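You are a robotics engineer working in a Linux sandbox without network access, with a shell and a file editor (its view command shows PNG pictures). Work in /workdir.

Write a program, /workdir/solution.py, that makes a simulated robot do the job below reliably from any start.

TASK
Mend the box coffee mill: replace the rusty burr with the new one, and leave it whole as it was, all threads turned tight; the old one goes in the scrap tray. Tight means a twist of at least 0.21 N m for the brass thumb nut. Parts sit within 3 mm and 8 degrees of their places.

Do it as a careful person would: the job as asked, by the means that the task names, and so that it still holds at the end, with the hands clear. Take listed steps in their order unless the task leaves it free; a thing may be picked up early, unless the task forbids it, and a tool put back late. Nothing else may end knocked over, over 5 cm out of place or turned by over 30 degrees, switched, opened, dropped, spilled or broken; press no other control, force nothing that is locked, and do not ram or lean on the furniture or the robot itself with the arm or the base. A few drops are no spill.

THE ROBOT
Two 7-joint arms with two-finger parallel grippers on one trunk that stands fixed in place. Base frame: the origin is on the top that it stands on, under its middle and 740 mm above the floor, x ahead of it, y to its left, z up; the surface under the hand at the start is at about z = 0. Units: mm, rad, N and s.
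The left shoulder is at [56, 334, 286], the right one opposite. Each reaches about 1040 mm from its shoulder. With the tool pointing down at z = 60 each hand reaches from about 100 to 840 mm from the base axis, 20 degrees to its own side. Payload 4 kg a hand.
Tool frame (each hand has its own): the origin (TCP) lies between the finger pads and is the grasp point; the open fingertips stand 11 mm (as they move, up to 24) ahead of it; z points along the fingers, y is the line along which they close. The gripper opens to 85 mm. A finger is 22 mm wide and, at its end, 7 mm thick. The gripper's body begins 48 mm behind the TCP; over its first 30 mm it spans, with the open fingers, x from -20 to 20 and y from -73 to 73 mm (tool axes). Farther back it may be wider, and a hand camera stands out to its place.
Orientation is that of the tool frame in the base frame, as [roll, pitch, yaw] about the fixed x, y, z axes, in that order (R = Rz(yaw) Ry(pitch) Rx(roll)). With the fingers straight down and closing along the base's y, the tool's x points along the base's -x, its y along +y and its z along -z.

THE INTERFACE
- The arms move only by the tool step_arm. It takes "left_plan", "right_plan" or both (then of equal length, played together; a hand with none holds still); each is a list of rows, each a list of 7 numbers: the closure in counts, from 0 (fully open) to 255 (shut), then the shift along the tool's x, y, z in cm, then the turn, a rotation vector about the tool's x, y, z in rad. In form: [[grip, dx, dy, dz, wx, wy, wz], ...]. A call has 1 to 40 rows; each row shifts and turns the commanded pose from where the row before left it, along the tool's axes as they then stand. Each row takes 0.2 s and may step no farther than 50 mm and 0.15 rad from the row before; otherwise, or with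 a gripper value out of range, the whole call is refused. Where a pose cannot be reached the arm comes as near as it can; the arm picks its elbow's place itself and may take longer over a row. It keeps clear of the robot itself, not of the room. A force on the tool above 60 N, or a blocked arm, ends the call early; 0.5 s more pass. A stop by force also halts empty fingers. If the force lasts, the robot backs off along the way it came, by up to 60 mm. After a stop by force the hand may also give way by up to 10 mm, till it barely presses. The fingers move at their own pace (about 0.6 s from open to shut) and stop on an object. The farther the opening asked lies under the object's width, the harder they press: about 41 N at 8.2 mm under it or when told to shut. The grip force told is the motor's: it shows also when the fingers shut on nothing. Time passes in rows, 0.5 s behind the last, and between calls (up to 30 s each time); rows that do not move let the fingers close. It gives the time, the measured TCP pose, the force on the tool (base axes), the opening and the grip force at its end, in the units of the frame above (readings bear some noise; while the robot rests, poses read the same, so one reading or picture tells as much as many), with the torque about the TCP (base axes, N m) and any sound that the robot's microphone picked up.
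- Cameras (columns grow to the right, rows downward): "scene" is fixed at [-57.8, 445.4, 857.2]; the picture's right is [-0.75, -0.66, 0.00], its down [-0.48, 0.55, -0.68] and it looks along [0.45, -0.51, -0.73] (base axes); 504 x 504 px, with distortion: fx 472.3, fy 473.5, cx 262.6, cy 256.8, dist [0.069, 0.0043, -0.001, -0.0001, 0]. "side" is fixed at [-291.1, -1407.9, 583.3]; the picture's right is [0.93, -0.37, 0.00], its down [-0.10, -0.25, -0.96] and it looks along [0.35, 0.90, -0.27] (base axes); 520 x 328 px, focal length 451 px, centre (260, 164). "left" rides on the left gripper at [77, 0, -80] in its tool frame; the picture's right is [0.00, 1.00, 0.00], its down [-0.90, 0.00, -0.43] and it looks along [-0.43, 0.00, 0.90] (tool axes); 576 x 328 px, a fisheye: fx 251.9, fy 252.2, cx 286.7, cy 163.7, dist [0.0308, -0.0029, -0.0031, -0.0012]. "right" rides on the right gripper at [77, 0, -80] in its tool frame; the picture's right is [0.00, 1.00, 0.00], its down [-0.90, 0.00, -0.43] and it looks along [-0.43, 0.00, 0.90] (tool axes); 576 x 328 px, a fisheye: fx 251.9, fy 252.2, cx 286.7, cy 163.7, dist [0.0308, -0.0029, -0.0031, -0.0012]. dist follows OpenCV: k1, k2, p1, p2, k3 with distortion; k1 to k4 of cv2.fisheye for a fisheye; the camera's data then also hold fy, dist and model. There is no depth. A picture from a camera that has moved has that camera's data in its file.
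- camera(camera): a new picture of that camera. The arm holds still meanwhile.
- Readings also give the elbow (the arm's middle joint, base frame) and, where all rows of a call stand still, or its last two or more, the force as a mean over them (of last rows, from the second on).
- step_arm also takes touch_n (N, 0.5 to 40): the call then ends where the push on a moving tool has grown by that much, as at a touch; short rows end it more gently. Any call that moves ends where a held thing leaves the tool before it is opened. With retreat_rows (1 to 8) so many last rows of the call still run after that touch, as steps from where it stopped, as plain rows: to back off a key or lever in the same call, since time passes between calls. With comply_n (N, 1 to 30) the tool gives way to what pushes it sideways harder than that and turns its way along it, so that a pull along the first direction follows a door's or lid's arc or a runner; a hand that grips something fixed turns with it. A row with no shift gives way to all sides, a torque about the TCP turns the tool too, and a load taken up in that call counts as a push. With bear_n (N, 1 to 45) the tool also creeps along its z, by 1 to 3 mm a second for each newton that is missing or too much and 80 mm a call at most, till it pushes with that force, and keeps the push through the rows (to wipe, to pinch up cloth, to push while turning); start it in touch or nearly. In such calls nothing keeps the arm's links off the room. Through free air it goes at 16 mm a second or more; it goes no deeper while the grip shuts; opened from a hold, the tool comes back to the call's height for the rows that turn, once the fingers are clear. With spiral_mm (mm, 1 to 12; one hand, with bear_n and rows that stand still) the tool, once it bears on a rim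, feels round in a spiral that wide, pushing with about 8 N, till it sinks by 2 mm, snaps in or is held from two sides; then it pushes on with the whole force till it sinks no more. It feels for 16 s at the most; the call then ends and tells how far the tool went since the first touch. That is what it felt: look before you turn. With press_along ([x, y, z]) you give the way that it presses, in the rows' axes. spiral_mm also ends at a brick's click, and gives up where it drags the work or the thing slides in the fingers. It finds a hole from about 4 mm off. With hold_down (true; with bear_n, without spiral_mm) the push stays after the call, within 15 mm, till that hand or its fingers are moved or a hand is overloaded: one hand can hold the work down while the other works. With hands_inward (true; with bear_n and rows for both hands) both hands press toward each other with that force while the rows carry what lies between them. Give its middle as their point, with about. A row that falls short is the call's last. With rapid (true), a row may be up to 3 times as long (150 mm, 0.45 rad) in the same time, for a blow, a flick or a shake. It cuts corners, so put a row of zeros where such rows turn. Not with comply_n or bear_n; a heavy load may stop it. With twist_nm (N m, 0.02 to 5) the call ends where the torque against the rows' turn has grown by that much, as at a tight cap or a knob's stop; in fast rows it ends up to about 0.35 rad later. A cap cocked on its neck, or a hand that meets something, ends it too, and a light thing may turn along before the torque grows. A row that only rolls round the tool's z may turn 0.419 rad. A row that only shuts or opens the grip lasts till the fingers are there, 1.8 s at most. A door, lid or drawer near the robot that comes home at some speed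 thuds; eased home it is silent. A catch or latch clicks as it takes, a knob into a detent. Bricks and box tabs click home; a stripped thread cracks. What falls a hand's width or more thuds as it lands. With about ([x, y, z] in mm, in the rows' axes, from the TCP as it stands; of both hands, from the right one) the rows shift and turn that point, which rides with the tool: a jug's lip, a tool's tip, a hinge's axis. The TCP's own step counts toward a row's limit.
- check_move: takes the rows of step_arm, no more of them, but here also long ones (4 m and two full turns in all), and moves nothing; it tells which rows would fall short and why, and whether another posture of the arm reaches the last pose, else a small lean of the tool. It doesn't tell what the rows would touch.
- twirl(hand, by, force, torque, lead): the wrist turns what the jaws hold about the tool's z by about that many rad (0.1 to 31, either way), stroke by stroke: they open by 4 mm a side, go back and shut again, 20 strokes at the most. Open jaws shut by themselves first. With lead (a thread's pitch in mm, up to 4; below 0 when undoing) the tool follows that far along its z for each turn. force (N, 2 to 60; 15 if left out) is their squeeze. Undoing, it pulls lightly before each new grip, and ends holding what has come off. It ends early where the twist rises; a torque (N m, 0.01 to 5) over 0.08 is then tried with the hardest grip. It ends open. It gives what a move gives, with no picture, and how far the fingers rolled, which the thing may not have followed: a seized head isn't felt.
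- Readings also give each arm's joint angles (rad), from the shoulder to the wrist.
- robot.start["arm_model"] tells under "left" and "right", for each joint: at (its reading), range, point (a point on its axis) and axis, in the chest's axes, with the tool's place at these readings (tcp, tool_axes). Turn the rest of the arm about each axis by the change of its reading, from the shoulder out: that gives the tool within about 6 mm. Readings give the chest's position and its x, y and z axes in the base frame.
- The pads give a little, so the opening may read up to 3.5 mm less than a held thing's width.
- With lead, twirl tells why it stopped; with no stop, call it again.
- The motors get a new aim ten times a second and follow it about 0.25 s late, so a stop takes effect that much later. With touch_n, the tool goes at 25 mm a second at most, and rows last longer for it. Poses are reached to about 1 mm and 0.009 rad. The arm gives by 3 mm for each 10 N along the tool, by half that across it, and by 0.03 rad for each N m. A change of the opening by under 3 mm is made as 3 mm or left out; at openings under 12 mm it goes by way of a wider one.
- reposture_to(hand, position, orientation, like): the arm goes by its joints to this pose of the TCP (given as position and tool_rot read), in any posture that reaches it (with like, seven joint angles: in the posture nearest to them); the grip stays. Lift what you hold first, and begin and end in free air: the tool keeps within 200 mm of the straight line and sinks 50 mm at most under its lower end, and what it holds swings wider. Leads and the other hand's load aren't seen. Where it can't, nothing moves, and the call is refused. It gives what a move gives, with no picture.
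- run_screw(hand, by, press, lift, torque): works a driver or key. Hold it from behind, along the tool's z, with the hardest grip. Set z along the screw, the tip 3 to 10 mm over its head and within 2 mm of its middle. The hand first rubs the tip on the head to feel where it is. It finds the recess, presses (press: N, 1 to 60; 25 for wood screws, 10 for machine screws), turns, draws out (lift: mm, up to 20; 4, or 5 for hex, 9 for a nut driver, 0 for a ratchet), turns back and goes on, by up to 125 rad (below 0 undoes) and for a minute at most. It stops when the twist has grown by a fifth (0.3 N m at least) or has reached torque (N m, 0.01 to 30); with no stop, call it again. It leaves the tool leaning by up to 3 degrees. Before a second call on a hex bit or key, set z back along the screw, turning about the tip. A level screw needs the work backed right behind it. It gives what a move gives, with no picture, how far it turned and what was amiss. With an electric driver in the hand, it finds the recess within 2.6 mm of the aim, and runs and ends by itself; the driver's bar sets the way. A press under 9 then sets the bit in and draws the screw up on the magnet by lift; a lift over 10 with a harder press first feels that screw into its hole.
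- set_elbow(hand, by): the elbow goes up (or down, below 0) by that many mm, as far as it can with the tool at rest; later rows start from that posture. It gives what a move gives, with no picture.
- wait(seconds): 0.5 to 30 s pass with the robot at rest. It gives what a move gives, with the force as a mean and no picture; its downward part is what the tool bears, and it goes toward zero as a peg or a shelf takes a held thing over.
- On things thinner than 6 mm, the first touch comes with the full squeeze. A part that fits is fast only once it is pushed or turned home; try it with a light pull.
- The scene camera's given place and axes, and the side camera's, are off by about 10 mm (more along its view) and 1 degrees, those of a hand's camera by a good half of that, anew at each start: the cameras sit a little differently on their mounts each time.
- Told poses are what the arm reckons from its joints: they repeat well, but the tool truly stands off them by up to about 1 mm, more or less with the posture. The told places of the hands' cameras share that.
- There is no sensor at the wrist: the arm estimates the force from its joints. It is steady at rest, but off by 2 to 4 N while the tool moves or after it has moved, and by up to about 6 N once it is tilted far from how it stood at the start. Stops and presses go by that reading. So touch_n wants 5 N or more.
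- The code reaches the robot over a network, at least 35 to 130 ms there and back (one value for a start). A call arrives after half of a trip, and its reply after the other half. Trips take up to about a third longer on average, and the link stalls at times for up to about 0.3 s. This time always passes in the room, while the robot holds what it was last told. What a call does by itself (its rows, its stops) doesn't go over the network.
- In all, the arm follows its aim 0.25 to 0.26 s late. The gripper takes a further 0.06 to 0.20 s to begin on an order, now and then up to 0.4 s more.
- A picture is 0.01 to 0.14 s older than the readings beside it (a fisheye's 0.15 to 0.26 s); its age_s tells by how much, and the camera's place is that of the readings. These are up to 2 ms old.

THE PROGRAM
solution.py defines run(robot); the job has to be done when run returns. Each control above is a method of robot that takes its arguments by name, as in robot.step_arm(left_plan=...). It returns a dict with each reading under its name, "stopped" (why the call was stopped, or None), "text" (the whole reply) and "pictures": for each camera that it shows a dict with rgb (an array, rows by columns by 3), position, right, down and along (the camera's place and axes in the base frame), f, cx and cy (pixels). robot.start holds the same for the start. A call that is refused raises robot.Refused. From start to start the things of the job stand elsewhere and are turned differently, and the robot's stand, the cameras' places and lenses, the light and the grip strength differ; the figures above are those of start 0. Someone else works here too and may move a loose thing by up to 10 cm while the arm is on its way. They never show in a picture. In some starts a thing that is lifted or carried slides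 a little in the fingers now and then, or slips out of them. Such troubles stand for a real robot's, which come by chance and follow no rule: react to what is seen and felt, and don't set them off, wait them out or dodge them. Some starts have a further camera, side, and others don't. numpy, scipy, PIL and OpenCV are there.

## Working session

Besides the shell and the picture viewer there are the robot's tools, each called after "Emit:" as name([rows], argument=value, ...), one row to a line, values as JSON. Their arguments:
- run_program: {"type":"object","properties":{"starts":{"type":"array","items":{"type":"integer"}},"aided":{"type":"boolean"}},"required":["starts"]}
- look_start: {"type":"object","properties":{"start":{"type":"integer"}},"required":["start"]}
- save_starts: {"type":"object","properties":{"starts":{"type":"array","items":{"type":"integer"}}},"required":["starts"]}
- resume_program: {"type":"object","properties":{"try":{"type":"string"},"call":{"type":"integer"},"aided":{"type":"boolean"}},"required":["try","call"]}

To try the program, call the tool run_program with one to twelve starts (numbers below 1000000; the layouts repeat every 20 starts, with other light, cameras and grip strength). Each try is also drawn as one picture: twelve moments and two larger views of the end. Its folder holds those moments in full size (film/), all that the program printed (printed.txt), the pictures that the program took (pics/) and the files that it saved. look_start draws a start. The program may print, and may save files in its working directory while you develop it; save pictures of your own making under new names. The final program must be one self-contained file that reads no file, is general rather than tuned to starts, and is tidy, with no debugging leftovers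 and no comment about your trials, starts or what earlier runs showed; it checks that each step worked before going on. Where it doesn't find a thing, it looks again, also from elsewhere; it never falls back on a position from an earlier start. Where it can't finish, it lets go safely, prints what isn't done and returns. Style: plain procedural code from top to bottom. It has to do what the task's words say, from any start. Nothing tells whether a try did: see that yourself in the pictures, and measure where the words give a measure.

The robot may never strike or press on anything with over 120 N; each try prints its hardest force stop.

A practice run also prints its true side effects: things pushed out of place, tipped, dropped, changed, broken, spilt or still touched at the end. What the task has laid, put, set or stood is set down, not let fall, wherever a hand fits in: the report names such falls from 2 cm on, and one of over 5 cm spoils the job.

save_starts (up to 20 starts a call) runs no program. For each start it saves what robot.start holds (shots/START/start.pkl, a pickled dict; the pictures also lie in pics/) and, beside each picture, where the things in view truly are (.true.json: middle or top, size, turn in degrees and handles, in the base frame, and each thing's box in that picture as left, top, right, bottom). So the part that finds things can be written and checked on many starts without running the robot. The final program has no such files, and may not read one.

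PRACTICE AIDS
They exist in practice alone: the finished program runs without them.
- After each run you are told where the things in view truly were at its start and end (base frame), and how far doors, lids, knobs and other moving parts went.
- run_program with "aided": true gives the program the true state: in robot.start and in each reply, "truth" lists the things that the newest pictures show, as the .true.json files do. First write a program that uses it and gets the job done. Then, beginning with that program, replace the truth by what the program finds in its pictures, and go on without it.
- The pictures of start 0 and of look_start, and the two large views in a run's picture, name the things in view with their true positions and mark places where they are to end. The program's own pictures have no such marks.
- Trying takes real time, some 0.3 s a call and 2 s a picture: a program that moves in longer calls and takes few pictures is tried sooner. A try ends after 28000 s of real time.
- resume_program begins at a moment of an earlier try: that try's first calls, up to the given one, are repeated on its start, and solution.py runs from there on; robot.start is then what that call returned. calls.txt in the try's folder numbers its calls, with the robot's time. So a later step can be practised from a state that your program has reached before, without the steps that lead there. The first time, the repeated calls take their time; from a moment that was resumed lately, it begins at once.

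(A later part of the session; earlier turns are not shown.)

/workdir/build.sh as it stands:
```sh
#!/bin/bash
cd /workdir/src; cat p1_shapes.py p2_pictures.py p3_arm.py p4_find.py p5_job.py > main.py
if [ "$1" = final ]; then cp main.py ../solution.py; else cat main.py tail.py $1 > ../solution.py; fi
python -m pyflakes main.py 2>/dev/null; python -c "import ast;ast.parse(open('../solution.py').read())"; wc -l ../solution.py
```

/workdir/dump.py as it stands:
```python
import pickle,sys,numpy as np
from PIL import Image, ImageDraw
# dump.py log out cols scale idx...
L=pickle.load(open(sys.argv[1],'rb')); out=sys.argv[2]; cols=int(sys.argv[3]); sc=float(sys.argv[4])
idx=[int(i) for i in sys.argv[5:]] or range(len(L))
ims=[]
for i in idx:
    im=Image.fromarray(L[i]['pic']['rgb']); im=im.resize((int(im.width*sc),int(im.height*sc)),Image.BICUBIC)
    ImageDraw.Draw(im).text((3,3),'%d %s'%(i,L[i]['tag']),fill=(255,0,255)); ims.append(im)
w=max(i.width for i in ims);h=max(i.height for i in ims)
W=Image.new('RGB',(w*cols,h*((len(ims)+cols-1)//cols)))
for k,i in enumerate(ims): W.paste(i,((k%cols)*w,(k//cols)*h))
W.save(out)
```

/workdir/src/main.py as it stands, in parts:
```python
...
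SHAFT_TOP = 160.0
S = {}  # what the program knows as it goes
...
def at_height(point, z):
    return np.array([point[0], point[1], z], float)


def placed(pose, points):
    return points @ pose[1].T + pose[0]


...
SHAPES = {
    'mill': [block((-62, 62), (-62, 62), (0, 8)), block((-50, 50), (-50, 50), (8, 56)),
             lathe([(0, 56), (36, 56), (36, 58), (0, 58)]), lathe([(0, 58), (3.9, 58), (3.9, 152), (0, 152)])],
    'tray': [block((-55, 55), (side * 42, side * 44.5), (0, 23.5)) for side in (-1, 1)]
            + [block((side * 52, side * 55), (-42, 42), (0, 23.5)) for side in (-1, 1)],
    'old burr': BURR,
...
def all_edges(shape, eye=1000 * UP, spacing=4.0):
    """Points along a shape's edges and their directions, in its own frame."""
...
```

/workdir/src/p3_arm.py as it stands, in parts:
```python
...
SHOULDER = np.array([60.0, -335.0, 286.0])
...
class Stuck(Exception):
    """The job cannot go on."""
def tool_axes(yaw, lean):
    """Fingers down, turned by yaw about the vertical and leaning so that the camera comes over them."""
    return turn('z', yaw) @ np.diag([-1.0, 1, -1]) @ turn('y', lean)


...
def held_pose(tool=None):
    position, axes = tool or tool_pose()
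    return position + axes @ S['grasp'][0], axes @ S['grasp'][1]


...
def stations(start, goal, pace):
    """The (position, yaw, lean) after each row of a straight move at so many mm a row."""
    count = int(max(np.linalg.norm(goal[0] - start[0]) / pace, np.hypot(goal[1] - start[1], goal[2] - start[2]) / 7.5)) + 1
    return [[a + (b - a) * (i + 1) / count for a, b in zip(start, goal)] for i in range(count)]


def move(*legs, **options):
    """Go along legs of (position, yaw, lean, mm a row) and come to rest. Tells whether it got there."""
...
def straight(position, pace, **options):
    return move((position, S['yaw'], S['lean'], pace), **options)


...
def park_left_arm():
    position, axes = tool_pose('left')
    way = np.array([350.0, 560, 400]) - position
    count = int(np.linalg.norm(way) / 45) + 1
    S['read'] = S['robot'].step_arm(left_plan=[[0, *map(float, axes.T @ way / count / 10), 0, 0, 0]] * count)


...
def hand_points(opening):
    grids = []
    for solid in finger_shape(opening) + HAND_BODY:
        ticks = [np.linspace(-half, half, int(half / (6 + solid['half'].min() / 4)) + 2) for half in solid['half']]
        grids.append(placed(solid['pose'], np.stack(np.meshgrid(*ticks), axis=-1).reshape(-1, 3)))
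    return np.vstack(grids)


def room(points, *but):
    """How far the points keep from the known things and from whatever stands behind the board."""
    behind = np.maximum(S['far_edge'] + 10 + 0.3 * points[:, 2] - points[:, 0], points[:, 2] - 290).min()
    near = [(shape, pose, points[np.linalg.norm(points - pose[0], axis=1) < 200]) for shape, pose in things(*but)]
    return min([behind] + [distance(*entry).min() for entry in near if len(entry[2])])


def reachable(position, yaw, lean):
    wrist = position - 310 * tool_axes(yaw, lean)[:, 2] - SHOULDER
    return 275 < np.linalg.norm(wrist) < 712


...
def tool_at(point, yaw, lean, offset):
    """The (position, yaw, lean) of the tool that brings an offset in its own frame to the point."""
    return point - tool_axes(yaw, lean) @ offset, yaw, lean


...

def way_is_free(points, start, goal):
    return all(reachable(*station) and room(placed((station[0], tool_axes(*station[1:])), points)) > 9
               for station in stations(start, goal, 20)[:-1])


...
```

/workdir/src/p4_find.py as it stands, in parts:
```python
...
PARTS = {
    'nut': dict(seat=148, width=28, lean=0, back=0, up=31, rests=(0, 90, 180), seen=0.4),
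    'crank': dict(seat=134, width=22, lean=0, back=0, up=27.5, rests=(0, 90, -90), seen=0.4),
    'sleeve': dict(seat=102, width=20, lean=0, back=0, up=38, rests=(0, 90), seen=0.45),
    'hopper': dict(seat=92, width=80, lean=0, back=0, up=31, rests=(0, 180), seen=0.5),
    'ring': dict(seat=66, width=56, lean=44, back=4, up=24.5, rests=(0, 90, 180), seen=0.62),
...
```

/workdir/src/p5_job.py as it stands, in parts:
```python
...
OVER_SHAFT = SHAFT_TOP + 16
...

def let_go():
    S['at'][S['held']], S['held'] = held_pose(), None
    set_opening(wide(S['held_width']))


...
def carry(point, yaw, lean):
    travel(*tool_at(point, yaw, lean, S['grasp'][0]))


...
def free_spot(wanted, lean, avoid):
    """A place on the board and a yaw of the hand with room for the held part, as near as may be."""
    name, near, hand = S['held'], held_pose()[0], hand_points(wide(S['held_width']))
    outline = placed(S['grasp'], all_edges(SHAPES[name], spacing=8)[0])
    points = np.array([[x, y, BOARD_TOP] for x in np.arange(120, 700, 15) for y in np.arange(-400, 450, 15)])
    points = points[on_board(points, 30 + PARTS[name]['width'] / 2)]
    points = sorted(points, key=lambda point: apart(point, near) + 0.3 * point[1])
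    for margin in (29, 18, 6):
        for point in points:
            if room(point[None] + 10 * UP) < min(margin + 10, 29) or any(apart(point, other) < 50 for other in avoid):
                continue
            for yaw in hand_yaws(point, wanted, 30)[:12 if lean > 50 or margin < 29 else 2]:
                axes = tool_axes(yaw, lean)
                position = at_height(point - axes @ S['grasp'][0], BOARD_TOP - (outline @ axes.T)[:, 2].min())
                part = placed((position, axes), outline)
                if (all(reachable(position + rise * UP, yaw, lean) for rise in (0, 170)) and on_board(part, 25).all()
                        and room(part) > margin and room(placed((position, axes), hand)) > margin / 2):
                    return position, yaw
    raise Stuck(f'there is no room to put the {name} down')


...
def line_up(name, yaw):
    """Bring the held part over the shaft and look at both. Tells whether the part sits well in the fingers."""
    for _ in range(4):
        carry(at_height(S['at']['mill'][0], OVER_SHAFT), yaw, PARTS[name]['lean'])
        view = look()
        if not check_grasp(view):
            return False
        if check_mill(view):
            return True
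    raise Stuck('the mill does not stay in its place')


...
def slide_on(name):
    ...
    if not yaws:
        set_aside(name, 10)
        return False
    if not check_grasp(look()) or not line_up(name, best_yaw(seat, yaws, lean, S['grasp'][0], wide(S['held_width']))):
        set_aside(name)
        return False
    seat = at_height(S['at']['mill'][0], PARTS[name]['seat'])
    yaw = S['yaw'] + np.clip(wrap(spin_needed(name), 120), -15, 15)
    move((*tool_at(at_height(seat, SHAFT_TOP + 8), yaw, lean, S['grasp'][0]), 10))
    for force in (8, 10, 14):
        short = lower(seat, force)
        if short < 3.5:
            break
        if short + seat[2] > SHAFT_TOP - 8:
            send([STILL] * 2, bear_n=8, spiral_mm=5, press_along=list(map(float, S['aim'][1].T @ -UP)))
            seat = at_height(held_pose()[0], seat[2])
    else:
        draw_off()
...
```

View /workdir/runs/017_start1/film.png

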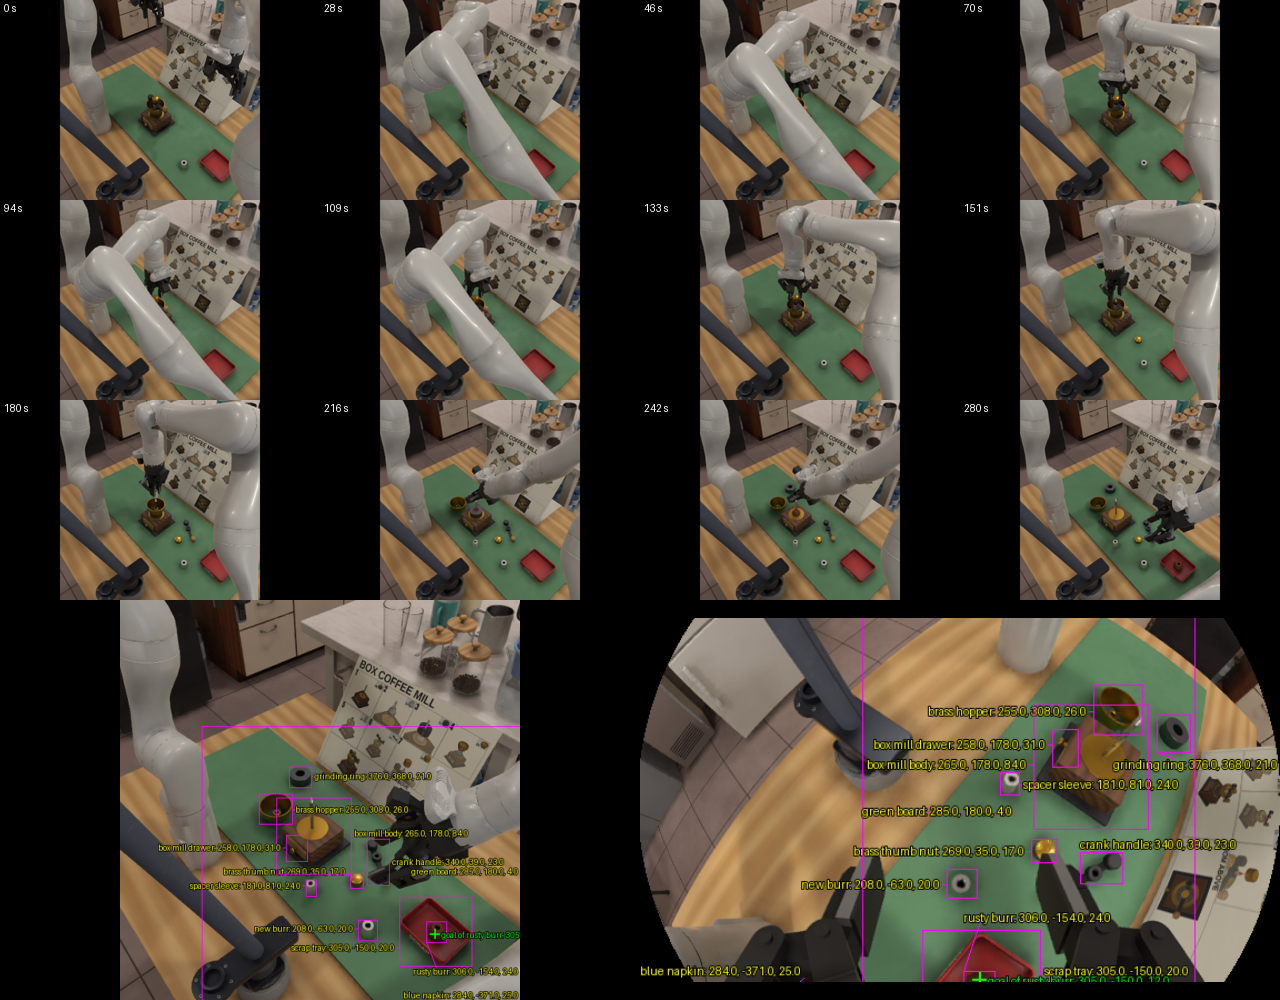

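```bash
cd /workdir && python dump.py runs/017_start2/log.pkl /tmp/a.png 3 1.1 19 20 24 27 31 35 39 46 47; python - <<'E'
import pickle,glob,numpy as np
for k in range(20):
    s=pickle.load(open(f'/workdir/shots/{k}/start.pkl','rb')); p=s['pictures']['scene']
    print(k,np.round(p['position']),np.round(p['along'],2),np.round(s['left_position']),np.round(s['left_elbow']),np.round(s['right_position']))
E
```

```text
0 [-58. 445. 857.] [ 0.45 -0.51 -0.73] [452. 302. 355.] [181. 462. 667.] [ 447. -110.  317.]
1 [-139. -358.  841.] [ 0.44  0.54 -0.72] [452. 430. 351.] [158. 325. 695.] [374. -45. 325.]
2 [ 43. 663. 686.] [ 0.43 -0.69 -0.58] [328. 183. 396.] [ 55. 339. 707.] [370. -70. 352.]
3 [ -52. -377.  797.] [ 0.33  0.6  -0.73] [411. 488. 331.] [160. 307. 694.] [375.  39. 330.]
4 [-138. -281.  852.] [ 0.44  0.5  -0.74] [453. 479. 315.] [219. 273. 671.] [375.  30. 285.]
5 [ -79. -358.  892.] [ 0.38  0.49 -0.79] [417. 193. 374.] [148. 355. 697.] [368. -80. 348.]
6 [-405. -500. 1078.] [ 0.53  0.49 -0.69] [350. 298. 411.] [ 96. 477. 679.] [373. -48. 341.]
7 [975. 463. 930.] [-0.6  -0.42 -0.68] [361. 104. 400.] [114. 299. 702.] [ 418. -192.  347.]
8 [ -86. -227.  882.] [ 0.46  0.41 -0.79] [513. 385. 330.] [220. 275. 671.] [373. -51. 342.]
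9 [-292. -419.  636.] [ 0.64  0.57 -0.51] [429. 413. 322.] [147. 290. 696.] [376. -21. 382.]
10 [1235. -496. 1287.] [-0.59  0.38 -0.71] [476. 408. 319.] [212. 243. 669.] [374. -42. 395.]
11 [-79. 319. 902.] [ 0.4  -0.54 -0.74] [367.  85. 357.] [141. 301. 698.] [ 507. -433.  325.]
12 [-143. -226.  905.] [ 0.44  0.43 -0.79] [418. 505. 390.] [155. 333. 696.] [376. -16. 396.]
13 [-55. 512. 847.] [ 0.4  -0.58 -0.72] [401. 225. 361.] [191. 460. 664.] [368. -78. 369.]
14 [1053.   33. 1049.] [-0.69  0.05 -0.72] [370. 272. 393.] [115. 453. 685.] [373. -44. 341.]
15 [-160. -209.  782.] [ 0.56  0.49 -0.67] [380. 499. 414.] [108. 342. 704.] [374.  40. 319.]
16 [-146. -274.  819.] [ 0.47  0.51 -0.72] [411. 471. 342.] [148. 304. 697.] [375.  33. 285.]
17 [921. 114. 744.] [-0.72 -0.13 -0.68] [426. 172. 305.] [211. 393. 674.] [ 414. -201.  340.]
18 [168. 746. 658.] [ 0.28 -0.78 -0.56] [408. 212. 348.] [132. 356. 700.] [ 361. -107.  402.]
19 [  58. -726.  733.] [ 0.2   0.72 -0.67] [363.  98. 340.] [141. 314. 699.] [ 318. -202.  402.]
```

View /tmp/a.png

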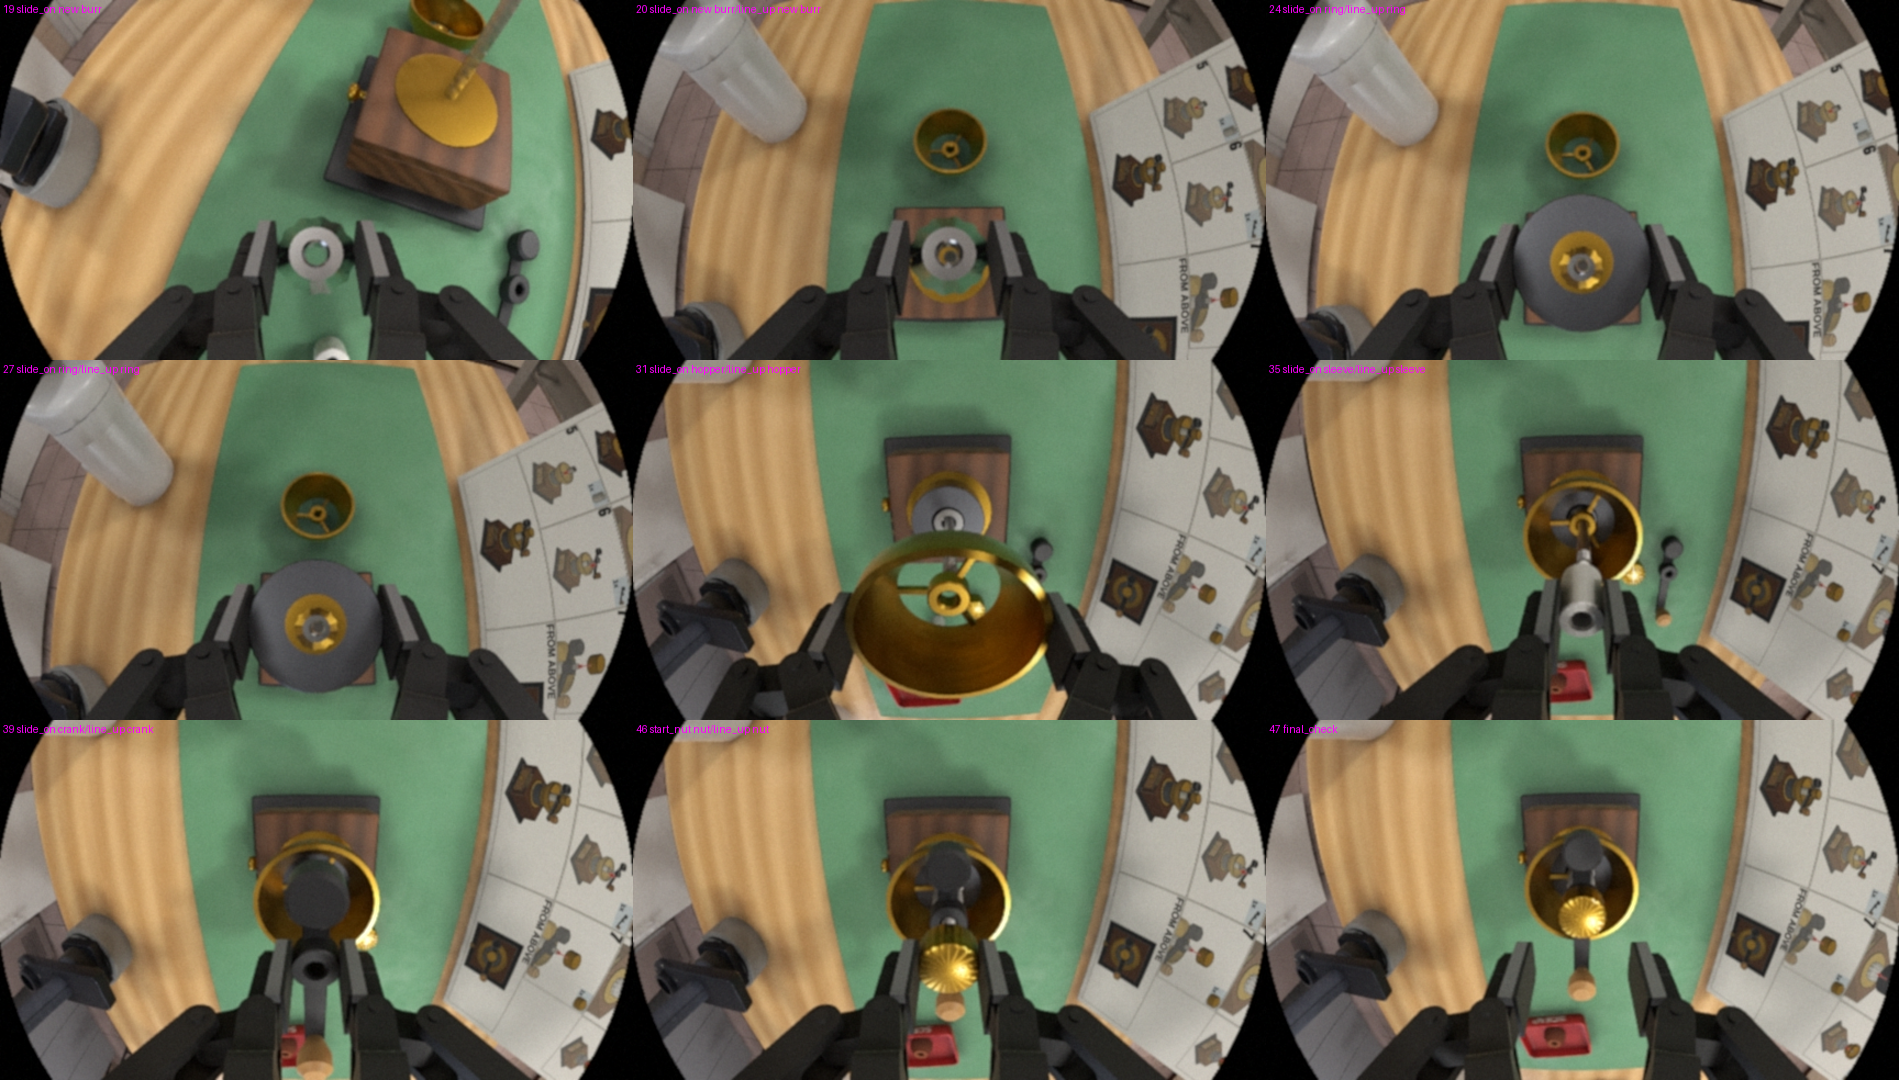

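```bash
cd /workdir && python - <<'E'
p='src/p3_arm.py'; s=open(p).read()
old=s[s.index("def way_is_free"):]
new='''def ways_across(position, yaw, lean, lowest):
    """Level ways to over a position, the low ones first: straight, turning first or last, or with the hand upright."""
    for z in [lowest] + [z for z in (130, 170, 220, 270, 320) if z > lowest]:
        here, there = at_height(S['aim'][0], z), at_height(position, z)
        start, end = (here, S['yaw'], S['lean']), (there, yaw, lean)
        yield [start, end]
        yield [start, (here, yaw, lean), end]
        yield [start, (there, S['yaw'], S['lean']), end]
        if not S['held'] or z > 200:
            yield [start, (here, S['yaw'], 0), (there, yaw, 0), end]


def way_is_free(points, way):
    passed = [station for start, goal in zip(way, way[1:]) for station in stations(start, goal, 20)][:-1]
    return (all(reachable(*station, slack=15) for station in passed)
            and all(room(placed((at, tool_axes(yaw, lean)), points)) > 9 for at, yaw, lean in passed))


def travel(position, yaw, lean):
    """Go up, across by the lowest way that is free and in reach, and down."""
    points = hand_points(max(S['opening'], S['read']['right_width']))
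    if S['held']:
        points = np.vstack([points, placed(S['grasp'], all_edges(SHAPES[S['held']], spacing=8)[0])])
    rising, pace = (15, 25) if S['held'] else (35, 40)
    for attempt in range(3):
        lowest = max(S['aim'][0][2], position[2])
        ways = list(ways_across(position, yaw, lean, max(lowest, 230) if attempt else lowest))
        detour = next(way for way in ways if len(way) == 4 and way[0][0][2] > 200)
        way = detour if attempt else next((way for way in ways if way_is_free(points, way)), detour)
        if move((*way[0], rising), *[(*corner, pace) for corner in way[1:]], (position, yaw, lean, pace)):
            return
    raise Stuck(f'the way to {position.round()} is barred')
'''
s=s.replace(old,new)
s=s.replace('''def reachable(position, yaw, lean):
    wrist = position - 310 * tool_axes(yaw, lean)[:, 2] - SHOULDER
    return 275 < np.linalg.norm(wrist) < 712''','''def reachable(position, yaw, lean, slack=0):
    wrist = position - 310 * tool_axes(yaw, lean)[:, 2] - SHOULDER
    return 280 - slack < np.linalg.norm(wrist) < 712 + slack''')
s=s.replace("np.array([350.0, 560, 400])","np.array([430.0, 500, 400])")
open(p,'w').write(s)

p='src/p5_job.py'; s=open(p).read()
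s=s.replace('''    """Bring the held part over the shaft and look at both. Tells whether the part sits well in the fingers."""
    for _ in range(4):
        carry(at_height(S['at']['mill'][0], OVER_SHAFT), yaw, PARTS[name]['lean'])
''','''    """Bring the held part up to the shaft and look at both. Tells whether the part sits well in the fingers."""
    lean = PARTS[name]['lean']
    aside = -60 * tool_axes(yaw, 0)[:, 0] if lean else 0  # from straight above, the part would hide the mill
    for _ in range(4):
        carry(at_height(S['at']['mill'][0] + aside, OVER_SHAFT), yaw, lean)
''')
s=s.replace('''    move((*tool_at(at_height(seat, SHAFT_TOP + 8), yaw, lean, S['grasp'][0]), 10))
    for force in (8, 10, 14):''','''    move(*[(*tool_at(at_height(seat, z), yaw, lean, S['grasp'][0]), 12) for z in (OVER_SHAFT, SHAFT_TOP + 8)])
    for force in (8, 10, 14):''')
s=s.replace('''    let_go()
    S['stack'].append(name)
    straight(S['aim'][0] + (OVER_SHAFT + 2''','''    if name == 'ring':  # it has play round the burr
        straight(S['aim'][0] + at_height(seat - held_pose()[0], 0), 5, touch_n=10)
    let_go()
    S['stack'].append(name)
    straight(S['aim'][0] + (OVER_SHAFT + 2''')
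s=s.replace("for y in np.arange(-400, 450, 15)]","for y in np.arange(-400, 380, 15)]")
open(p,'w').write(s)
E
./build.sh
```

```text
1329 ../solution.py
```

Emit:
run_program(starts=[1,3,4,5,7,8,9,10], aided=true)

```text
start 1: the program ran to its end; ended at 286 s after 126 calls; force stops 0; side effects: none; picture: runs/018_start1/film.png
truly, at the start (base frame, mm): new burr middle [208.0, -63.0, 20.0], turned 28.0 degrees; grinding ring middle [265.0, 180.0, 79.0], turned -90.0 degrees; brass hopper middle [265.0, 180.0, 110.0], turned -90.0 degrees; spacer sleeve middle [265.0, 180.0, 118.0], turned -90.0 degrees; crank handle middle [265.0, 166.0, 149.0], turned -90.0 degrees; brass thumb nut middle [265.0, 180.0, 157.0], turned -90.0 degrees; scrap tray inside top [305.0, -150.0, 12.0], turned -90.0 degrees; scrap tray middle [305.0, -150.0, 20.0], turned -90.0 degrees; box coffee mill leaflet middle [559.0, 199.0, 133.0], turned -90.0 degrees; box mill body middle [265.0, 180.0, 84.0], turned -90.0 degrees; box mill drawer middle [258.0, 180.0, 31.0], slid to 0.0 (shut 0.0, open 60.0); green board middle [285.0, 180.0, 4.0], turned -90.0 degrees; instant coffee jar lid middle [870.0, 370.0, 256.0], turned 180.0 degrees
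truly, at the end (base frame, mm): new burr middle [208.0, -63.0, 20.0], turned 28.0 degrees; grinding ring middle [329.0, -25.0, 21.0], turned -92.0 degrees; brass hopper middle [254.0, 307.0, 26.0], turned -93.0 degrees; spacer sleeve middle [180.0, 82.0, 24.0], turned -93.0 degrees; crank handle middle [368.0, 85.0, 23.0], turned -123.0 degrees; brass thumb nut middle [269.0, 34.0, 17.0], turned -33.0 degrees; rusty burr middle [304.0, -154.0, 24.0], turned 147.0 degrees; scrap tray inside top [305.0, -150.0, 12.0], turned -90.0 degrees; scrap tray middle [305.0, -150.0, 20.0], turned -90.0 degrees; box mill body middle [265.0, 179.0, 84.0], turned -92.0 degrees; box mill drawer middle [258.0, 179.0, 31.0], slid to 0.0 (shut 0.0, open 60.0); green board middle [285.0, 180.0, 4.0], turned -90.0 degrees; blue napkin middle [284.0, -371.0, 25.0], its own corners [[300.0, -339.0, 1.0], [394.0, -379.0, 1.0], [316.0, -320.0, 36.0], [164.0, -352.0, 30.0]], 18% lying open
truly, parts that move: box mill drawer slides from 0 (shut) to 60 (open) mm: 0 at the start, 0 to 0 on the way, 0 at the end
[274|17] NOTE ['right hand out of reach, approached as far as the arm can: row 34 (row 34: joint 6, 7 at its end (1 is at the shoulder); short by 1.0 mm and 0.122 rad)'] [212.8, -70.1, 89.7] 51.8 [-0.
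[279|17] NOTE ['right hand out of reach, approached as far as the arm can: row 18 (row 18: joint 6, 7 at its end (1 is at the shoulder); short by 5.0 mm and 0.0 rad)'] [212.7, -70.5, 161.7] 51.8 [-0.9
[283|17] NOTE ['right hand out of reach, approached as far as the arm can: row 18 (row 18: joint 6, 7 at its end (1 is at the shoulder); short by 37.0 mm and 0.0 rad)'] [211.7, -70.8, 158.2] 51.8 [-0.
Not done, from putting the mill together with the new burr on: the way to [214. -70.  84.] is barred
[286|17] end real 927

start 3: the program ran to its end; ended at 226 s after 95 calls; force stops 0; side effects: none; picture: runs/018_start3/film.png
truly, at the start (base frame, mm): new burr middle [204.0, 53.0, 20.0], turned -123.0 degrees; grinding ring middle [265.0, 180.0, 79.0], turned -90.0 degrees; brass hopper middle [265.0, 180.0, 110.0], turned -90.0 degrees; spacer sleeve middle [265.0, 180.0, 118.0], turned -90.0 degrees; crank handle middle [265.0, 166.0, 149.0], turned -90.0 degrees; brass thumb nut middle [265.0, 180.0, 157.0], turned -90.0 degrees; scrap tray inside top [227.0, -93.0, 12.0], turned 70.0 degrees; box coffee mill leaflet middle [554.0, 159.0, 133.0], turned -91.0 degrees; box mill body middle [265.0, 180.0, 84.0], turned -90.0 degrees; box mill drawer middle [258.0, 180.0, 31.0], slid to 0.0 (shut 0.0, open 60.0); green board middle [285.0, 180.0, 4.0], turned -90.0 degrees; scrap tray middle [227.0, -93.0, 20.0], turned 70.0 degrees
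truly, at the end (base frame, mm): new burr middle [204.0, 53.0, 20.0], turned -123.0 degrees; grinding ring middle [266.0, 179.0, 79.0], turned -89.0 degrees; brass hopper middle [266.0, 179.0, 110.0], turned -89.0 degrees; spacer sleeve middle [266.0, 180.0, 118.0], turned -89.0 degrees; crank handle middle [266.0, 163.0, 163.0], turned -90.0 degrees; brass thumb nut middle [270.0, 34.0, 17.0], turned -33.0 degrees; scrap tray inside top [227.0, -93.0, 12.0], turned 70.0 degrees; box mill body middle [266.0, 179.0, 84.0], turned -89.0 degrees; box mill drawer middle [259.0, 179.0, 31.0], slid to 0.0 (shut 0.0, open 60.0); green board middle [285.0, 180.0, 4.0], turned -90.0 degrees; box coffee mill leaflet middle [554.0, 159.0, 133.0], turned -91.0 degrees
truly, parts that move: box mill drawer slides from 0 (shut) to 60 (open) mm: 0 at the start, 0 to 0 on the way, 0 at the end
[156|7] NOTE ['stopped in row 9 (right hand): the held thing left the tool; the commanded pose is now the measured one'] [266.0, 180.2, 200.8] 12.8 [-0.9, -0.3, -0.9]
The crank slipped out of the fingers.
[157|7] > hunt crank
[163|9] > hunt crank
[222|16] NOTE ['right hand out of reach, approached as far as the arm can: row 13 (row 13: the arm would meet the other arm; short by 26.0 mm and 0.035 rad)'] [283.3, 259.9, 315.3] 84.8 [0.4, 0.6, -1.
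[223|16] NOTE ['right hand out of reach, approached as far as the arm can: row 3 (row 3: the arm would meet the other arm; short by 32.0 mm and 0.052 rad)'] [283.5, 259.8, 315.5] 84.8 [0.1, 0.3, -0.4]
[224|16] NOTE ['right hand out of reach, approached as far as the arm can: row 3 (row 3: the arm would meet the other arm; short by 33.0 mm and 0.052 rad)'] [283.3, 259.8, 315.5] 84.8 [-0.1, -0.3, -0.
Not done, from taking the mill apart on: the way to [271. 324.  85.] is barred
[226|16] end real 772

start 4: the program ran to its end; ended at 616 s after 285 calls; force stops 0; side effects: none; picture: runs/018_start4/film.png
truly, at the start (base frame, mm): new burr middle [210.0, 97.0, 20.0], turned -49.0 degrees; grinding ring middle [265.0, 230.0, 79.0], turned -90.0 degrees; brass hopper middle [265.0, 230.0, 110.0], turned -90.0 degrees; spacer sleeve middle [265.0, 230.0, 118.0], turned -90.0 degrees; crank handle middle [265.0, 216.0, 149.0], turned -90.0 degrees; brass thumb nut middle [265.0, 230.0, 157.0], turned -90.0 degrees; scrap tray inside top [305.0, -100.0, 12.0], turned -90.0 degrees; scrap tray middle [305.0, -100.0, 20.0], turned -90.0 degrees; box coffee mill leaflet middle [550.0, 230.0, 133.0], turned -90.0 degrees; box mill body middle [265.0, 230.0, 84.0], turned -90.0 degrees; box mill drawer middle [258.0, 230.0, 31.0], slid to 0.0 (shut 0.0, open 60.0); green board middle [285.0, 230.0, 4.0], turned -90.0 degrees; instant coffee jar lid middle [870.0, 420.0, 256.0], turned 180.0 degrees; instant coffee jar middle [870.0, 420.0, 190.0], turned 180.0 degrees; blue napkin middle [284.0, -321.0, 25.0], its own corners [[300.0, -289.0, 1.0], [394.0, -329.0, 1.0], [316.0, -270.0, 36.0], [164.0, -302.0, 30.0]], 18% lying open
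truly, at the end (base frame, mm): new burr middle [265.0, 230.0, 78.0], turned 60.0 degrees; grinding ring middle [265.0, 231.0, 79.0], turned -90.0 degrees; brass hopper middle [265.0, 230.0, 110.0], turned -91.0 degrees; spacer sleeve middle [265.0, 230.0, 118.0], turned -122.0 degrees; crank handle middle [265.0, 217.0, 148.0], turned -91.0 degrees; brass thumb nut middle [265.0, 230.0, 156.0], turned -9.0 degrees; rusty burr middle [303.0, -99.0, 24.0], turned 165.0 degrees; scrap tray inside top [305.0, -100.0, 12.0], turned -90.0 degrees; scrap tray middle [305.0, -100.0, 20.0], turned -90.0 degrees; blue napkin middle [284.0, -321.0, 25.0], its own corners [[300.0, -289.0, 1.0], [394.0, -329.0, 1.0], [316.0, -270.0, 36.0], [164.0, -302.0, 30.0]], 18% lying open; box mill body middle [265.0, 230.0, 84.0], turned -91.0 degrees; box coffee mill leaflet middle [550.0, 230.0, 133.0], turned -90.0 degrees; box mill drawer middle [258.0, 230.0, 31.0], slid to 0.0 (shut 0.0, open 60.0); green board middle [285.0, 230.0, 4.0], turned -90.0 degrees
truly, parts that move: box mill drawer slides from 0 (shut) to 60 (open) mm: 0 at the start, 0 to 0 on the way, 0 at the end
[337|20] NOTE ['the right tool went since the first touch: [-0.5, -2.6, -79.6]'] [265.3, 221.5, 104.3] 36.9 [1.8, 2.4, -1.2]
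[435|35] NOTE ['heard: thud', 'stopped in row 6 (right hand): the held thing left the tool; the commanded pose is now the measured one'] [375.6, 140.6, 162.5] 12.9 [0.6, 0.4, 0.5]
The crank slipped out of the fingers.
[436|35] > hunt crank
The nut takes a twist of 0.53 N m.
The mill is mended and the old burr lies in the scrap tray.
[616|46] end real 2309

start 5: the program ran to its end; ended at 309 s after 135 calls; force stops 0; side effects: none; picture: runs/018_start5/film.png
truly, at the start (base frame, mm): new burr middle [255.0, -85.0, 20.0], turned -90.0 degrees; grinding ring middle [315.0, 130.0, 79.0], turned -90.0 degrees; brass hopper middle [315.0, 130.0, 110.0], turned -90.0 degrees; spacer sleeve middle [315.0, 130.0, 118.0], turned -90.0 degrees; crank handle middle [315.0, 116.0, 149.0], turned -90.0 degrees; brass thumb nut middle [315.0, 130.0, 157.0], turned -90.0 degrees; scrap tray inside top [355.0, -200.0, 12.0], turned -90.0 degrees; box coffee mill leaflet middle [600.0, 130.0, 133.0], turned -90.0 degrees; scrap tray middle [355.0, -200.0, 20.0], turned -90.0 degrees; box mill body middle [315.0, 130.0, 84.0], turned -90.0 degrees; box mill drawer middle [308.0, 130.0, 31.0], slid to 0.0 (shut 0.0, open 60.0); green board middle [335.0, 130.0, 4.0], turned -90.0 degrees
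truly, at the end (base frame, mm): new burr middle [255.0, -85.0, 20.0], turned -90.0 degrees; grinding ring middle [241.0, 293.0, 21.0], turned -87.0 degrees; brass hopper middle [420.0, -23.0, 26.0], turned -87.0 degrees; spacer sleeve middle [271.0, -24.0, 24.0], turned -87.0 degrees; crank handle middle [339.0, -21.0, 23.0], turned -117.0 degrees; brass thumb nut middle [238.0, 18.0, 17.0], turned -2.0 degrees; rusty burr middle [354.0, -199.0, 24.0], turned 144.0 degrees; scrap tray inside top [355.0, -200.0, 12.0], turned -90.0 degrees; scrap tray middle [355.0, -200.0, 20.0], turned -90.0 degrees; box mill body middle [313.0, 129.0, 84.0], turned -87.0 degrees; box mill drawer middle [306.0, 129.0, 31.0], slid to 0.0 (shut 0.0, open 60.0); green board middle [335.0, 130.0, 4.0], turned -90.0 degrees; blue napkin middle [334.0, -421.0, 25.0], its own corners [[350.0, -389.0, 1.0], [444.0, -429.0, 1.0], [366.0, -370.0, 36.0], [214.0, -402.0, 30.0]], 18% lying open; box coffee mill leaflet middle [600.0, 130.0, 133.0], turned -90.0 degrees
truly, parts that move: box mill drawer slides from 0 (shut) to 60 (open) mm: 0 at the start, 0 to 0 on the way, 0 at the end
[254|15] NOTE ['stopped in row 7 (right hand): the held thing left the tool; the commanded pose is now the measured one'] [312.4, 119.3, 124.7] 27.6 [-1.5, 2.8, -1.8]
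The old burr slipped out of the fingers.
[256|15] > hunt old burr
[298|19] NOTE ['right hand out of reach, approached as far as the arm can: row 34 (row 34: joint 6, 7 at its end (1 is at the shoulder); short by 1.0 mm and 0.122 rad)'] [257.3, -93.7, 89.9] 53.2 [0.5
[303|19] NOTE ['right hand out of reach, approached as far as the arm can: row 18 (row 18: joint 6, 7 at its end (1 is at the shoulder); short by 10.0 mm and 0.0 rad)'] [258.6, -93.3, 166.9] 53.2 [-1.
[307|19] NOTE ['right hand out of reach, approached as far as the arm can: row 17 (row 17: joint 6, 7 at its end (1 is at the shoulder); short by 8.0 mm and 0.0 rad)'] [257.9, -94.2, 164.8] 53.2 [-0.6
Not done, from putting the mill together with the new burr on: the way to [260. -94.  84.] is barred
[309|19] end real 1056

start 7: the program ran to its end; ended at 547 s after 280 calls; force stops 0; side effects: none; picture: runs/018_start7/film.png
truly, at the start (base frame, mm): new burr middle [213.0, -226.0, 20.0], turned -136.0 degrees; grinding ring middle [265.0, 80.0, 79.0], turned -90.0 degrees; brass hopper middle [265.0, 80.0, 110.0], turned -90.0 degrees; spacer sleeve middle [265.0, 80.0, 118.0], turned -90.0 degrees; crank handle middle [265.0, 66.0, 149.0], turned -90.0 degrees; brass thumb nut middle [265.0, 80.0, 157.0], turned -90.0 degrees; scrap tray inside top [305.0, -250.0, 12.0], turned -90.0 degrees; scrap tray middle [305.0, -250.0, 20.0], turned -90.0 degrees; box coffee mill leaflet middle [557.0, 22.0, 133.0], turned -90.0 degrees; box mill body middle [265.0, 80.0, 84.0], turned -90.0 degrees; box mill drawer middle [258.0, 80.0, 31.0], slid to 0.0 (shut 0.0, open 60.0); green board middle [285.0, 80.0, 4.0], turned -90.0 degrees; blue napkin middle [284.0, -471.0, 25.0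], its own corners [[300.0, -439.0, 1.0], [394.0, -479.0, 1.0], [316.0, -420.0, 36.0], [164.0, -452.0, 30.0]], 18% lying open
truly, at the end (base frame, mm): new burr middle [265.0, 81.0, 78.0], turned 136.0 degrees; grinding ring middle [266.0, 81.0, 79.0], turned -89.0 degrees; brass hopper middle [265.0, 81.0, 110.0], turned -89.0 degrees; spacer sleeve middle [265.0, 81.0, 118.0], turned -90.0 degrees; crank handle middle [266.0, 67.0, 148.0], turned -89.0 degrees; brass thumb nut middle [265.0, 80.0, 156.0], turned 82.0 degrees; rusty burr middle [307.0, -251.0, 24.0], turned -48.0 degrees; scrap tray inside top [305.0, -250.0, 12.0], turned -90.0 degrees; scrap tray middle [305.0, -250.0, 20.0], turned -90.0 degrees; blue napkin middle [284.0, -471.0, 25.0], its own corners [[300.0, -439.0, 1.0], [394.0, -479.0, 1.0], [316.0, -420.0, 36.0], [164.0, -452.0, 30.0]], 18% lying open; box mill body middle [265.0, 80.0, 84.0], turned -89.0 degrees; box coffee mill leaflet middle [557.0, 22.0, 133.0], turned -90.0 degrees; box mill drawer middle [258.0, 80.0, 31.0], slid to 0.0 (shut 0.0, open 60.0); green board middle [285.0, 80.0, 4.0], turned -90.0 degrees
truly, parts that move: box mill drawer slides from 0 (shut) to 60 (open) mm: 0 at the start, 0 to 0 on the way, 0 at the end
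The nut takes a twist of 0.36 N m.
The mill is mended and the old burr lies in the scrap tray.
[547|42] end real 1999

start 8: the program ran to its end; ended at 580 s after 300 calls; force stops 0; side effects: none; picture: runs/018_start8/film.png
truly, at the start (base frame, mm): new burr middle [253.0, 19.0, 20.0], turned -29.0 degrees; grinding ring middle [315.0, 130.0, 79.0], turned -90.0 degrees; brass hopper middle [315.0, 130.0, 110.0], turned -90.0 degrees; spacer sleeve middle [315.0, 130.0, 118.0], turned -90.0 degrees; crank handle middle [315.0, 116.0, 149.0], turned -90.0 degrees; brass thumb nut middle [315.0, 130.0, 157.0], turned -90.0 degrees; rusty burr middle [315.0, 130.0, 78.0], turned -90.0 degrees; scrap tray inside top [317.0, -91.0, 12.0], turned 28.0 degrees; scrap tray middle [317.0, -91.0, 20.0], turned 28.0 degrees; box mill body middle [315.0, 130.0, 84.0], turned -90.0 degrees; box coffee mill leaflet middle [600.0, 130.0, 133.0], turned -90.0 degrees; box mill drawer middle [308.0, 130.0, 31.0], slid to 0.0 (shut 0.0, open 60.0); green board middle [335.0, 130.0, 4.0], turned -90.0 degrees; instant coffee jar lid middle [920.0, 320.0, 256.0], turned 180.0 degrees; instant coffee jar middle [920.0, 320.0, 190.0], turned 180.0 degrees
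truly, at the end (base frame, mm): new burr middle [316.0, 127.0, 78.0], turned -42.0 degrees; grinding ring middle [316.0, 126.0, 79.0], turned -85.0 degrees; brass hopper middle [316.0, 126.0, 110.0], turned -85.0 degrees; spacer sleeve middle [316.0, 126.0, 118.0], turned -85.0 degrees; crank handle middle [318.0, 113.0, 149.0], turned -85.0 degrees; brass thumb nut middle [316.0, 126.0, 156.0], turned 62.0 degrees; rusty burr middle [319.0, -90.0, 24.0], turned -78.0 degrees; scrap tray inside top [317.0, -90.0, 12.0], turned 28.0 degrees; scrap tray middle [317.0, -90.0, 20.0], turned 28.0 degrees; box mill body middle [316.0, 126.0, 84.0], turned -84.0 degrees; box mill drawer middle [309.0, 126.0, 31.0], slid to 0.0 (shut 0.0, open 60.0); green board middle [335.0, 131.0, 4.0], turned -90.0 degrees; blue napkin middle [334.0, -421.0, 25.0], its own corners [[350.0, -389.0, 1.0], [444.0, -429.0, 1.0], [366.0, -370.0, 36.0], [214.0, -402.0, 30.0]], 18% lying open; box coffee mill leaflet middle [600.0, 130.0, 133.0], turned -90.0 degrees
truly, parts that move: box mill drawer slides from 0 (shut) to 60 (open) mm: 0 at the start, 0 to 0 on the way, 0 at the end
[297|20] NOTE ['the right tool went since the first touch: [0.2, -2.5, -79.2]'] [316.9, 119.9, 104.3] 36.0 [0.7, -1.4, -3.0]
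[415|39] > hunt nut
The nut takes a twist of 0.39 N m.
The mill is mended and the old burr lies in the scrap tray.
[580|46] end real 2113

start 9: the program ran to its end; ended at 629 s after 314 calls; force stops 0; side effects: none; picture: runs/018_start9/film.png
truly, at the start (base frame, mm): new burr middle [191.0, 29.0, 20.0], turned -14.0 degrees; grinding ring middle [265.0, 180.0, 79.0], turned -90.0 degrees; brass hopper middle [265.0, 180.0, 110.0], turned -90.0 degrees; spacer sleeve middle [265.0, 180.0, 118.0], turned -90.0 degrees; crank handle middle [265.0, 166.0, 149.0], turned -90.0 degrees; brass thumb nut middle [265.0, 180.0, 157.0], turned -90.0 degrees; scrap tray inside top [305.0, -150.0, 12.0], turned -90.0 degrees; box coffee mill leaflet middle [557.0, 175.0, 133.0], turned -88.0 degrees; scrap tray middle [305.0, -150.0, 20.0], turned -90.0 degrees; box mill body middle [265.0, 180.0, 84.0], turned -90.0 degrees; box mill drawer middle [258.0, 180.0, 31.0], slid to 0.0 (shut 0.0, open 60.0); green board middle [285.0, 180.0, 4.0], turned -90.0 degrees; instant coffee jar lid middle [870.0, 370.0, 256.0], turned 180.0 degrees
truly, at the end (base frame, mm): new burr middle [266.0, 180.0, 78.0], turned -35.0 degrees; grinding ring middle [265.0, 181.0, 79.0], turned -90.0 degrees; brass hopper middle [266.0, 180.0, 110.0], turned -89.0 degrees; spacer sleeve middle [266.0, 180.0, 118.0], turned -90.0 degrees; crank handle middle [266.0, 166.0, 149.0], turned -90.0 degrees; brass thumb nut middle [266.0, 180.0, 156.0], turned -1.0 degrees; rusty burr middle [305.0, -146.0, 24.0], turned 151.0 degrees; scrap tray inside top [305.0, -150.0, 12.0], turned -90.0 degrees; scrap tray middle [305.0, -150.0, 20.0], turned -90.0 degrees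; blue napkin middle [284.0, -371.0, 25.0], its own corners [[300.0, -339.0, 1.0], [394.0, -379.0, 1.0], [316.0, -320.0, 36.0], [164.0, -352.0, 30.0]], 18% lying open; box mill body middle [266.0, 180.0, 84.0], turned -89.0 degrees; box mill drawer middle [259.0, 180.0, 31.0], slid to 0.0 (shut 0.0, open 60.0); green board middle [285.0, 180.0, 4.0], turned -90.0 degrees
truly, parts that move: box mill drawer slides from 0 (shut) to 60 (open) mm: 0 at the start, 0 to 0 on the way, 0 at the end
 of reach, approached as far as the arm can: row 15 (row 15: joint 7 at its end (1 is at the shoulder); short by 0.0 mm and 0.297 rad)'] [267.0, 179.8, 184.8] 37.9 [-0.7,
[484|43] NOTE ['right hand out of reach, approached as far as the arm can: row 1 (row 1: joint 6, 7 at its end (1 is at the shoulder); short by 1.0 mm and 0.122 rad)'] [267.5, 178.8, 184.7] 37.9 [-1.1
[502|43] NOTE ['right hand out of reach, approached as far as the arm can: row 15 (row 15: joint 6, 7 at its end (1 is at the shoulder); short by 1.0 mm and 0.297 rad)'] [265.3, 179.9, 183.7] 37.7 [-0
[503|43] NOTE ['right hand out of reach, approached as far as the arm can: row 1 (row 1: joint 6, 7 at its end (1 is at the shoulder); short by 1.0 mm and 0.122 rad)'] [264.4, 179.3, 183.8] 37.7 [-0.5
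[519|43] NOTE ['right hand out of reach, approached as far as the arm can: row 15 (row 15: joint 6, 7 at its end (1 is at the shoulder); short by 0.0 mm and 0.297 rad)'] [266.3, 179.5, 181.7] 37.9 [-1
[520|43] NOTE ['right hand out of reach, approached as far as the arm can: row 1 (row 1: joint 6, 7 at its end (1 is at the shoulder); short by 0.0 mm and 0.122 rad)'] [266.4, 179.5, 181.7] 37.9 [-1.3
[538|43] NOTE ['right hand out of reach, approached as far as the arm can: row 15 (row 15: joint 6, 7 at its end (1 is at the shoulder); short by 1.0 mm and 0.297 rad)'] [265.8, 179.5, 180.8] 37.9 [-1
[539|43] NOTE ['right hand out of reach, approached as far as the arm can: row 1 (row 1: joint 6, 7 at its end (1 is at the shoulder); short by 1.0 mm and 0.122 rad)'] [265.1, 178.9, 180.6] 37.9 [-1.4
[556|43] NOTE ['right hand out of reach, approached as far as the arm can: row 15 (row 15: joint 6, 7 at its end (1 is at the shoulder); short by 0.0 mm and 0.297 rad)'] [265.7, 180.0, 180.0] 37.7 [-2
[557|43] NOTE ['right hand out of reach, approached as far as the arm can: row 1 (row 1: joint 6, 7 at its end (1 is at the shoulder); short by 0.0 mm and 0.122 rad)'] [265.6, 180.0, 179.9] 37.7 [-2.4
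[599|43] NOTE ['right hand out of reach, approached as far as the arm can: row 10 (row 10: joint 6, 7 at its end (1 is at the shoulder); short by 2.0 mm and 0.332 rad)'] [265.2, 178.6, 178.8] 37.9 [-2
[600|43] NOTE ['right hand out of reach, approached as far as the arm can: row 1 (row 1: joint 6, 7 at its end (1 is at the shoulder); short by 1.0 mm and 0.122 rad)'] [264.5, 177.8, 179.0] 37.9 [-2.1
The nut takes a twist of 0.30 N m.
The mill is mended and the old burr lies in the scrap tray.
[628|45] end real 2418

start 10: the program ran to its end; ended at 589 s after 301 calls; force stops 0; side effects: none; picture: runs/018_start10/film.png
truly, at the start (base frame, mm): new burr middle [195.0, -30.0, 20.0], turned 23.0 degrees; grinding ring middle [265.0, 130.0, 79.0], turned -90.0 degrees; brass hopper middle [265.0, 130.0, 110.0], turned -90.0 degrees; spacer sleeve middle [265.0, 130.0, 118.0], turned -90.0 degrees; crank handle middle [265.0, 116.0, 149.0], turned -90.0 degrees; brass thumb nut middle [265.0, 130.0, 157.0], turned -90.0 degrees; scrap tray inside top [227.0, -138.0, 12.0], turned -95.0 degrees; box coffee mill leaflet middle [550.0, 130.0, 133.0], turned -90.0 degrees; instant coffee jar lid middle [870.0, 320.0, 256.0], turned 180.0 degrees; box mill body middle [265.0, 130.0, 84.0], turned -90.0 degrees; scrap tray middle [227.0, -138.0, 20.0], turned -95.0 degrees; box mill drawer middle [258.0, 130.0, 31.0], slid to 0.0 (shut 0.0, open 60.0); instant coffee jar middle [870.0, 320.0, 190.0], turned 180.0 degrees; frappe glass middle [880.0, 490.0, 208.0], turned 38.0 degrees; green board middle [285.0, 130.0, 4.0], turned -90.0 degrees
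truly, at the end (base frame, mm): new burr middle [265.0, 132.0, 78.0], turned -16.0 degrees; grinding ring middle [266.0, 131.0, 79.0], turned -92.0 degrees; brass hopper middle [265.0, 132.0, 110.0], turned -91.0 degrees; spacer sleeve middle [264.0, 132.0, 118.0], turned -110.0 degrees; crank handle middle [264.0, 118.0, 149.0], turned -92.0 degrees; brass thumb nut middle [264.0, 131.0, 156.0], turned 93.0 degrees; rusty burr middle [229.0, -139.0, 24.0], turned -40.0 degrees; scrap tray inside top [227.0, -138.0, 12.0], turned -95.0 degrees; scrap tray middle [227.0, -138.0, 20.0], turned -95.0 degrees; blue napkin middle [284.0, -421.0, 25.0], its own corners [[300.0, -389.0, 1.0], [394.0, -429.0, 1.0], [316.0, -370.0, 36.0], [164.0, -402.0, 30.0]], 18% lying open; box mill body middle [264.0, 131.0, 84.0], turned -91.0 degrees; box mill drawer middle [258.0, 132.0, 31.0], slid to 0.0 (shut 0.0, open 60.0); green board middle [285.0, 130.0, 4.0], turned -90.0 degrees
truly, parts that move: box mill drawer slides from 0 (shut) to 60 (open) mm: 0 at the start, 0 to 0 on the way, 0 at the end
[274|18] > hunt new burr
[398|35] NOTE ['the right tool went since the first touch: [-0.1, -1.9, -55.9]', 'stopped in row 2 (right hand): it sank and bears again, or is held from two sides; the commanded pose is now the measu
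The nut takes a twist of 0.38 N m.
The mill is mended and the old burr lies in the scrap tray.
[589|45] end real 2279
```

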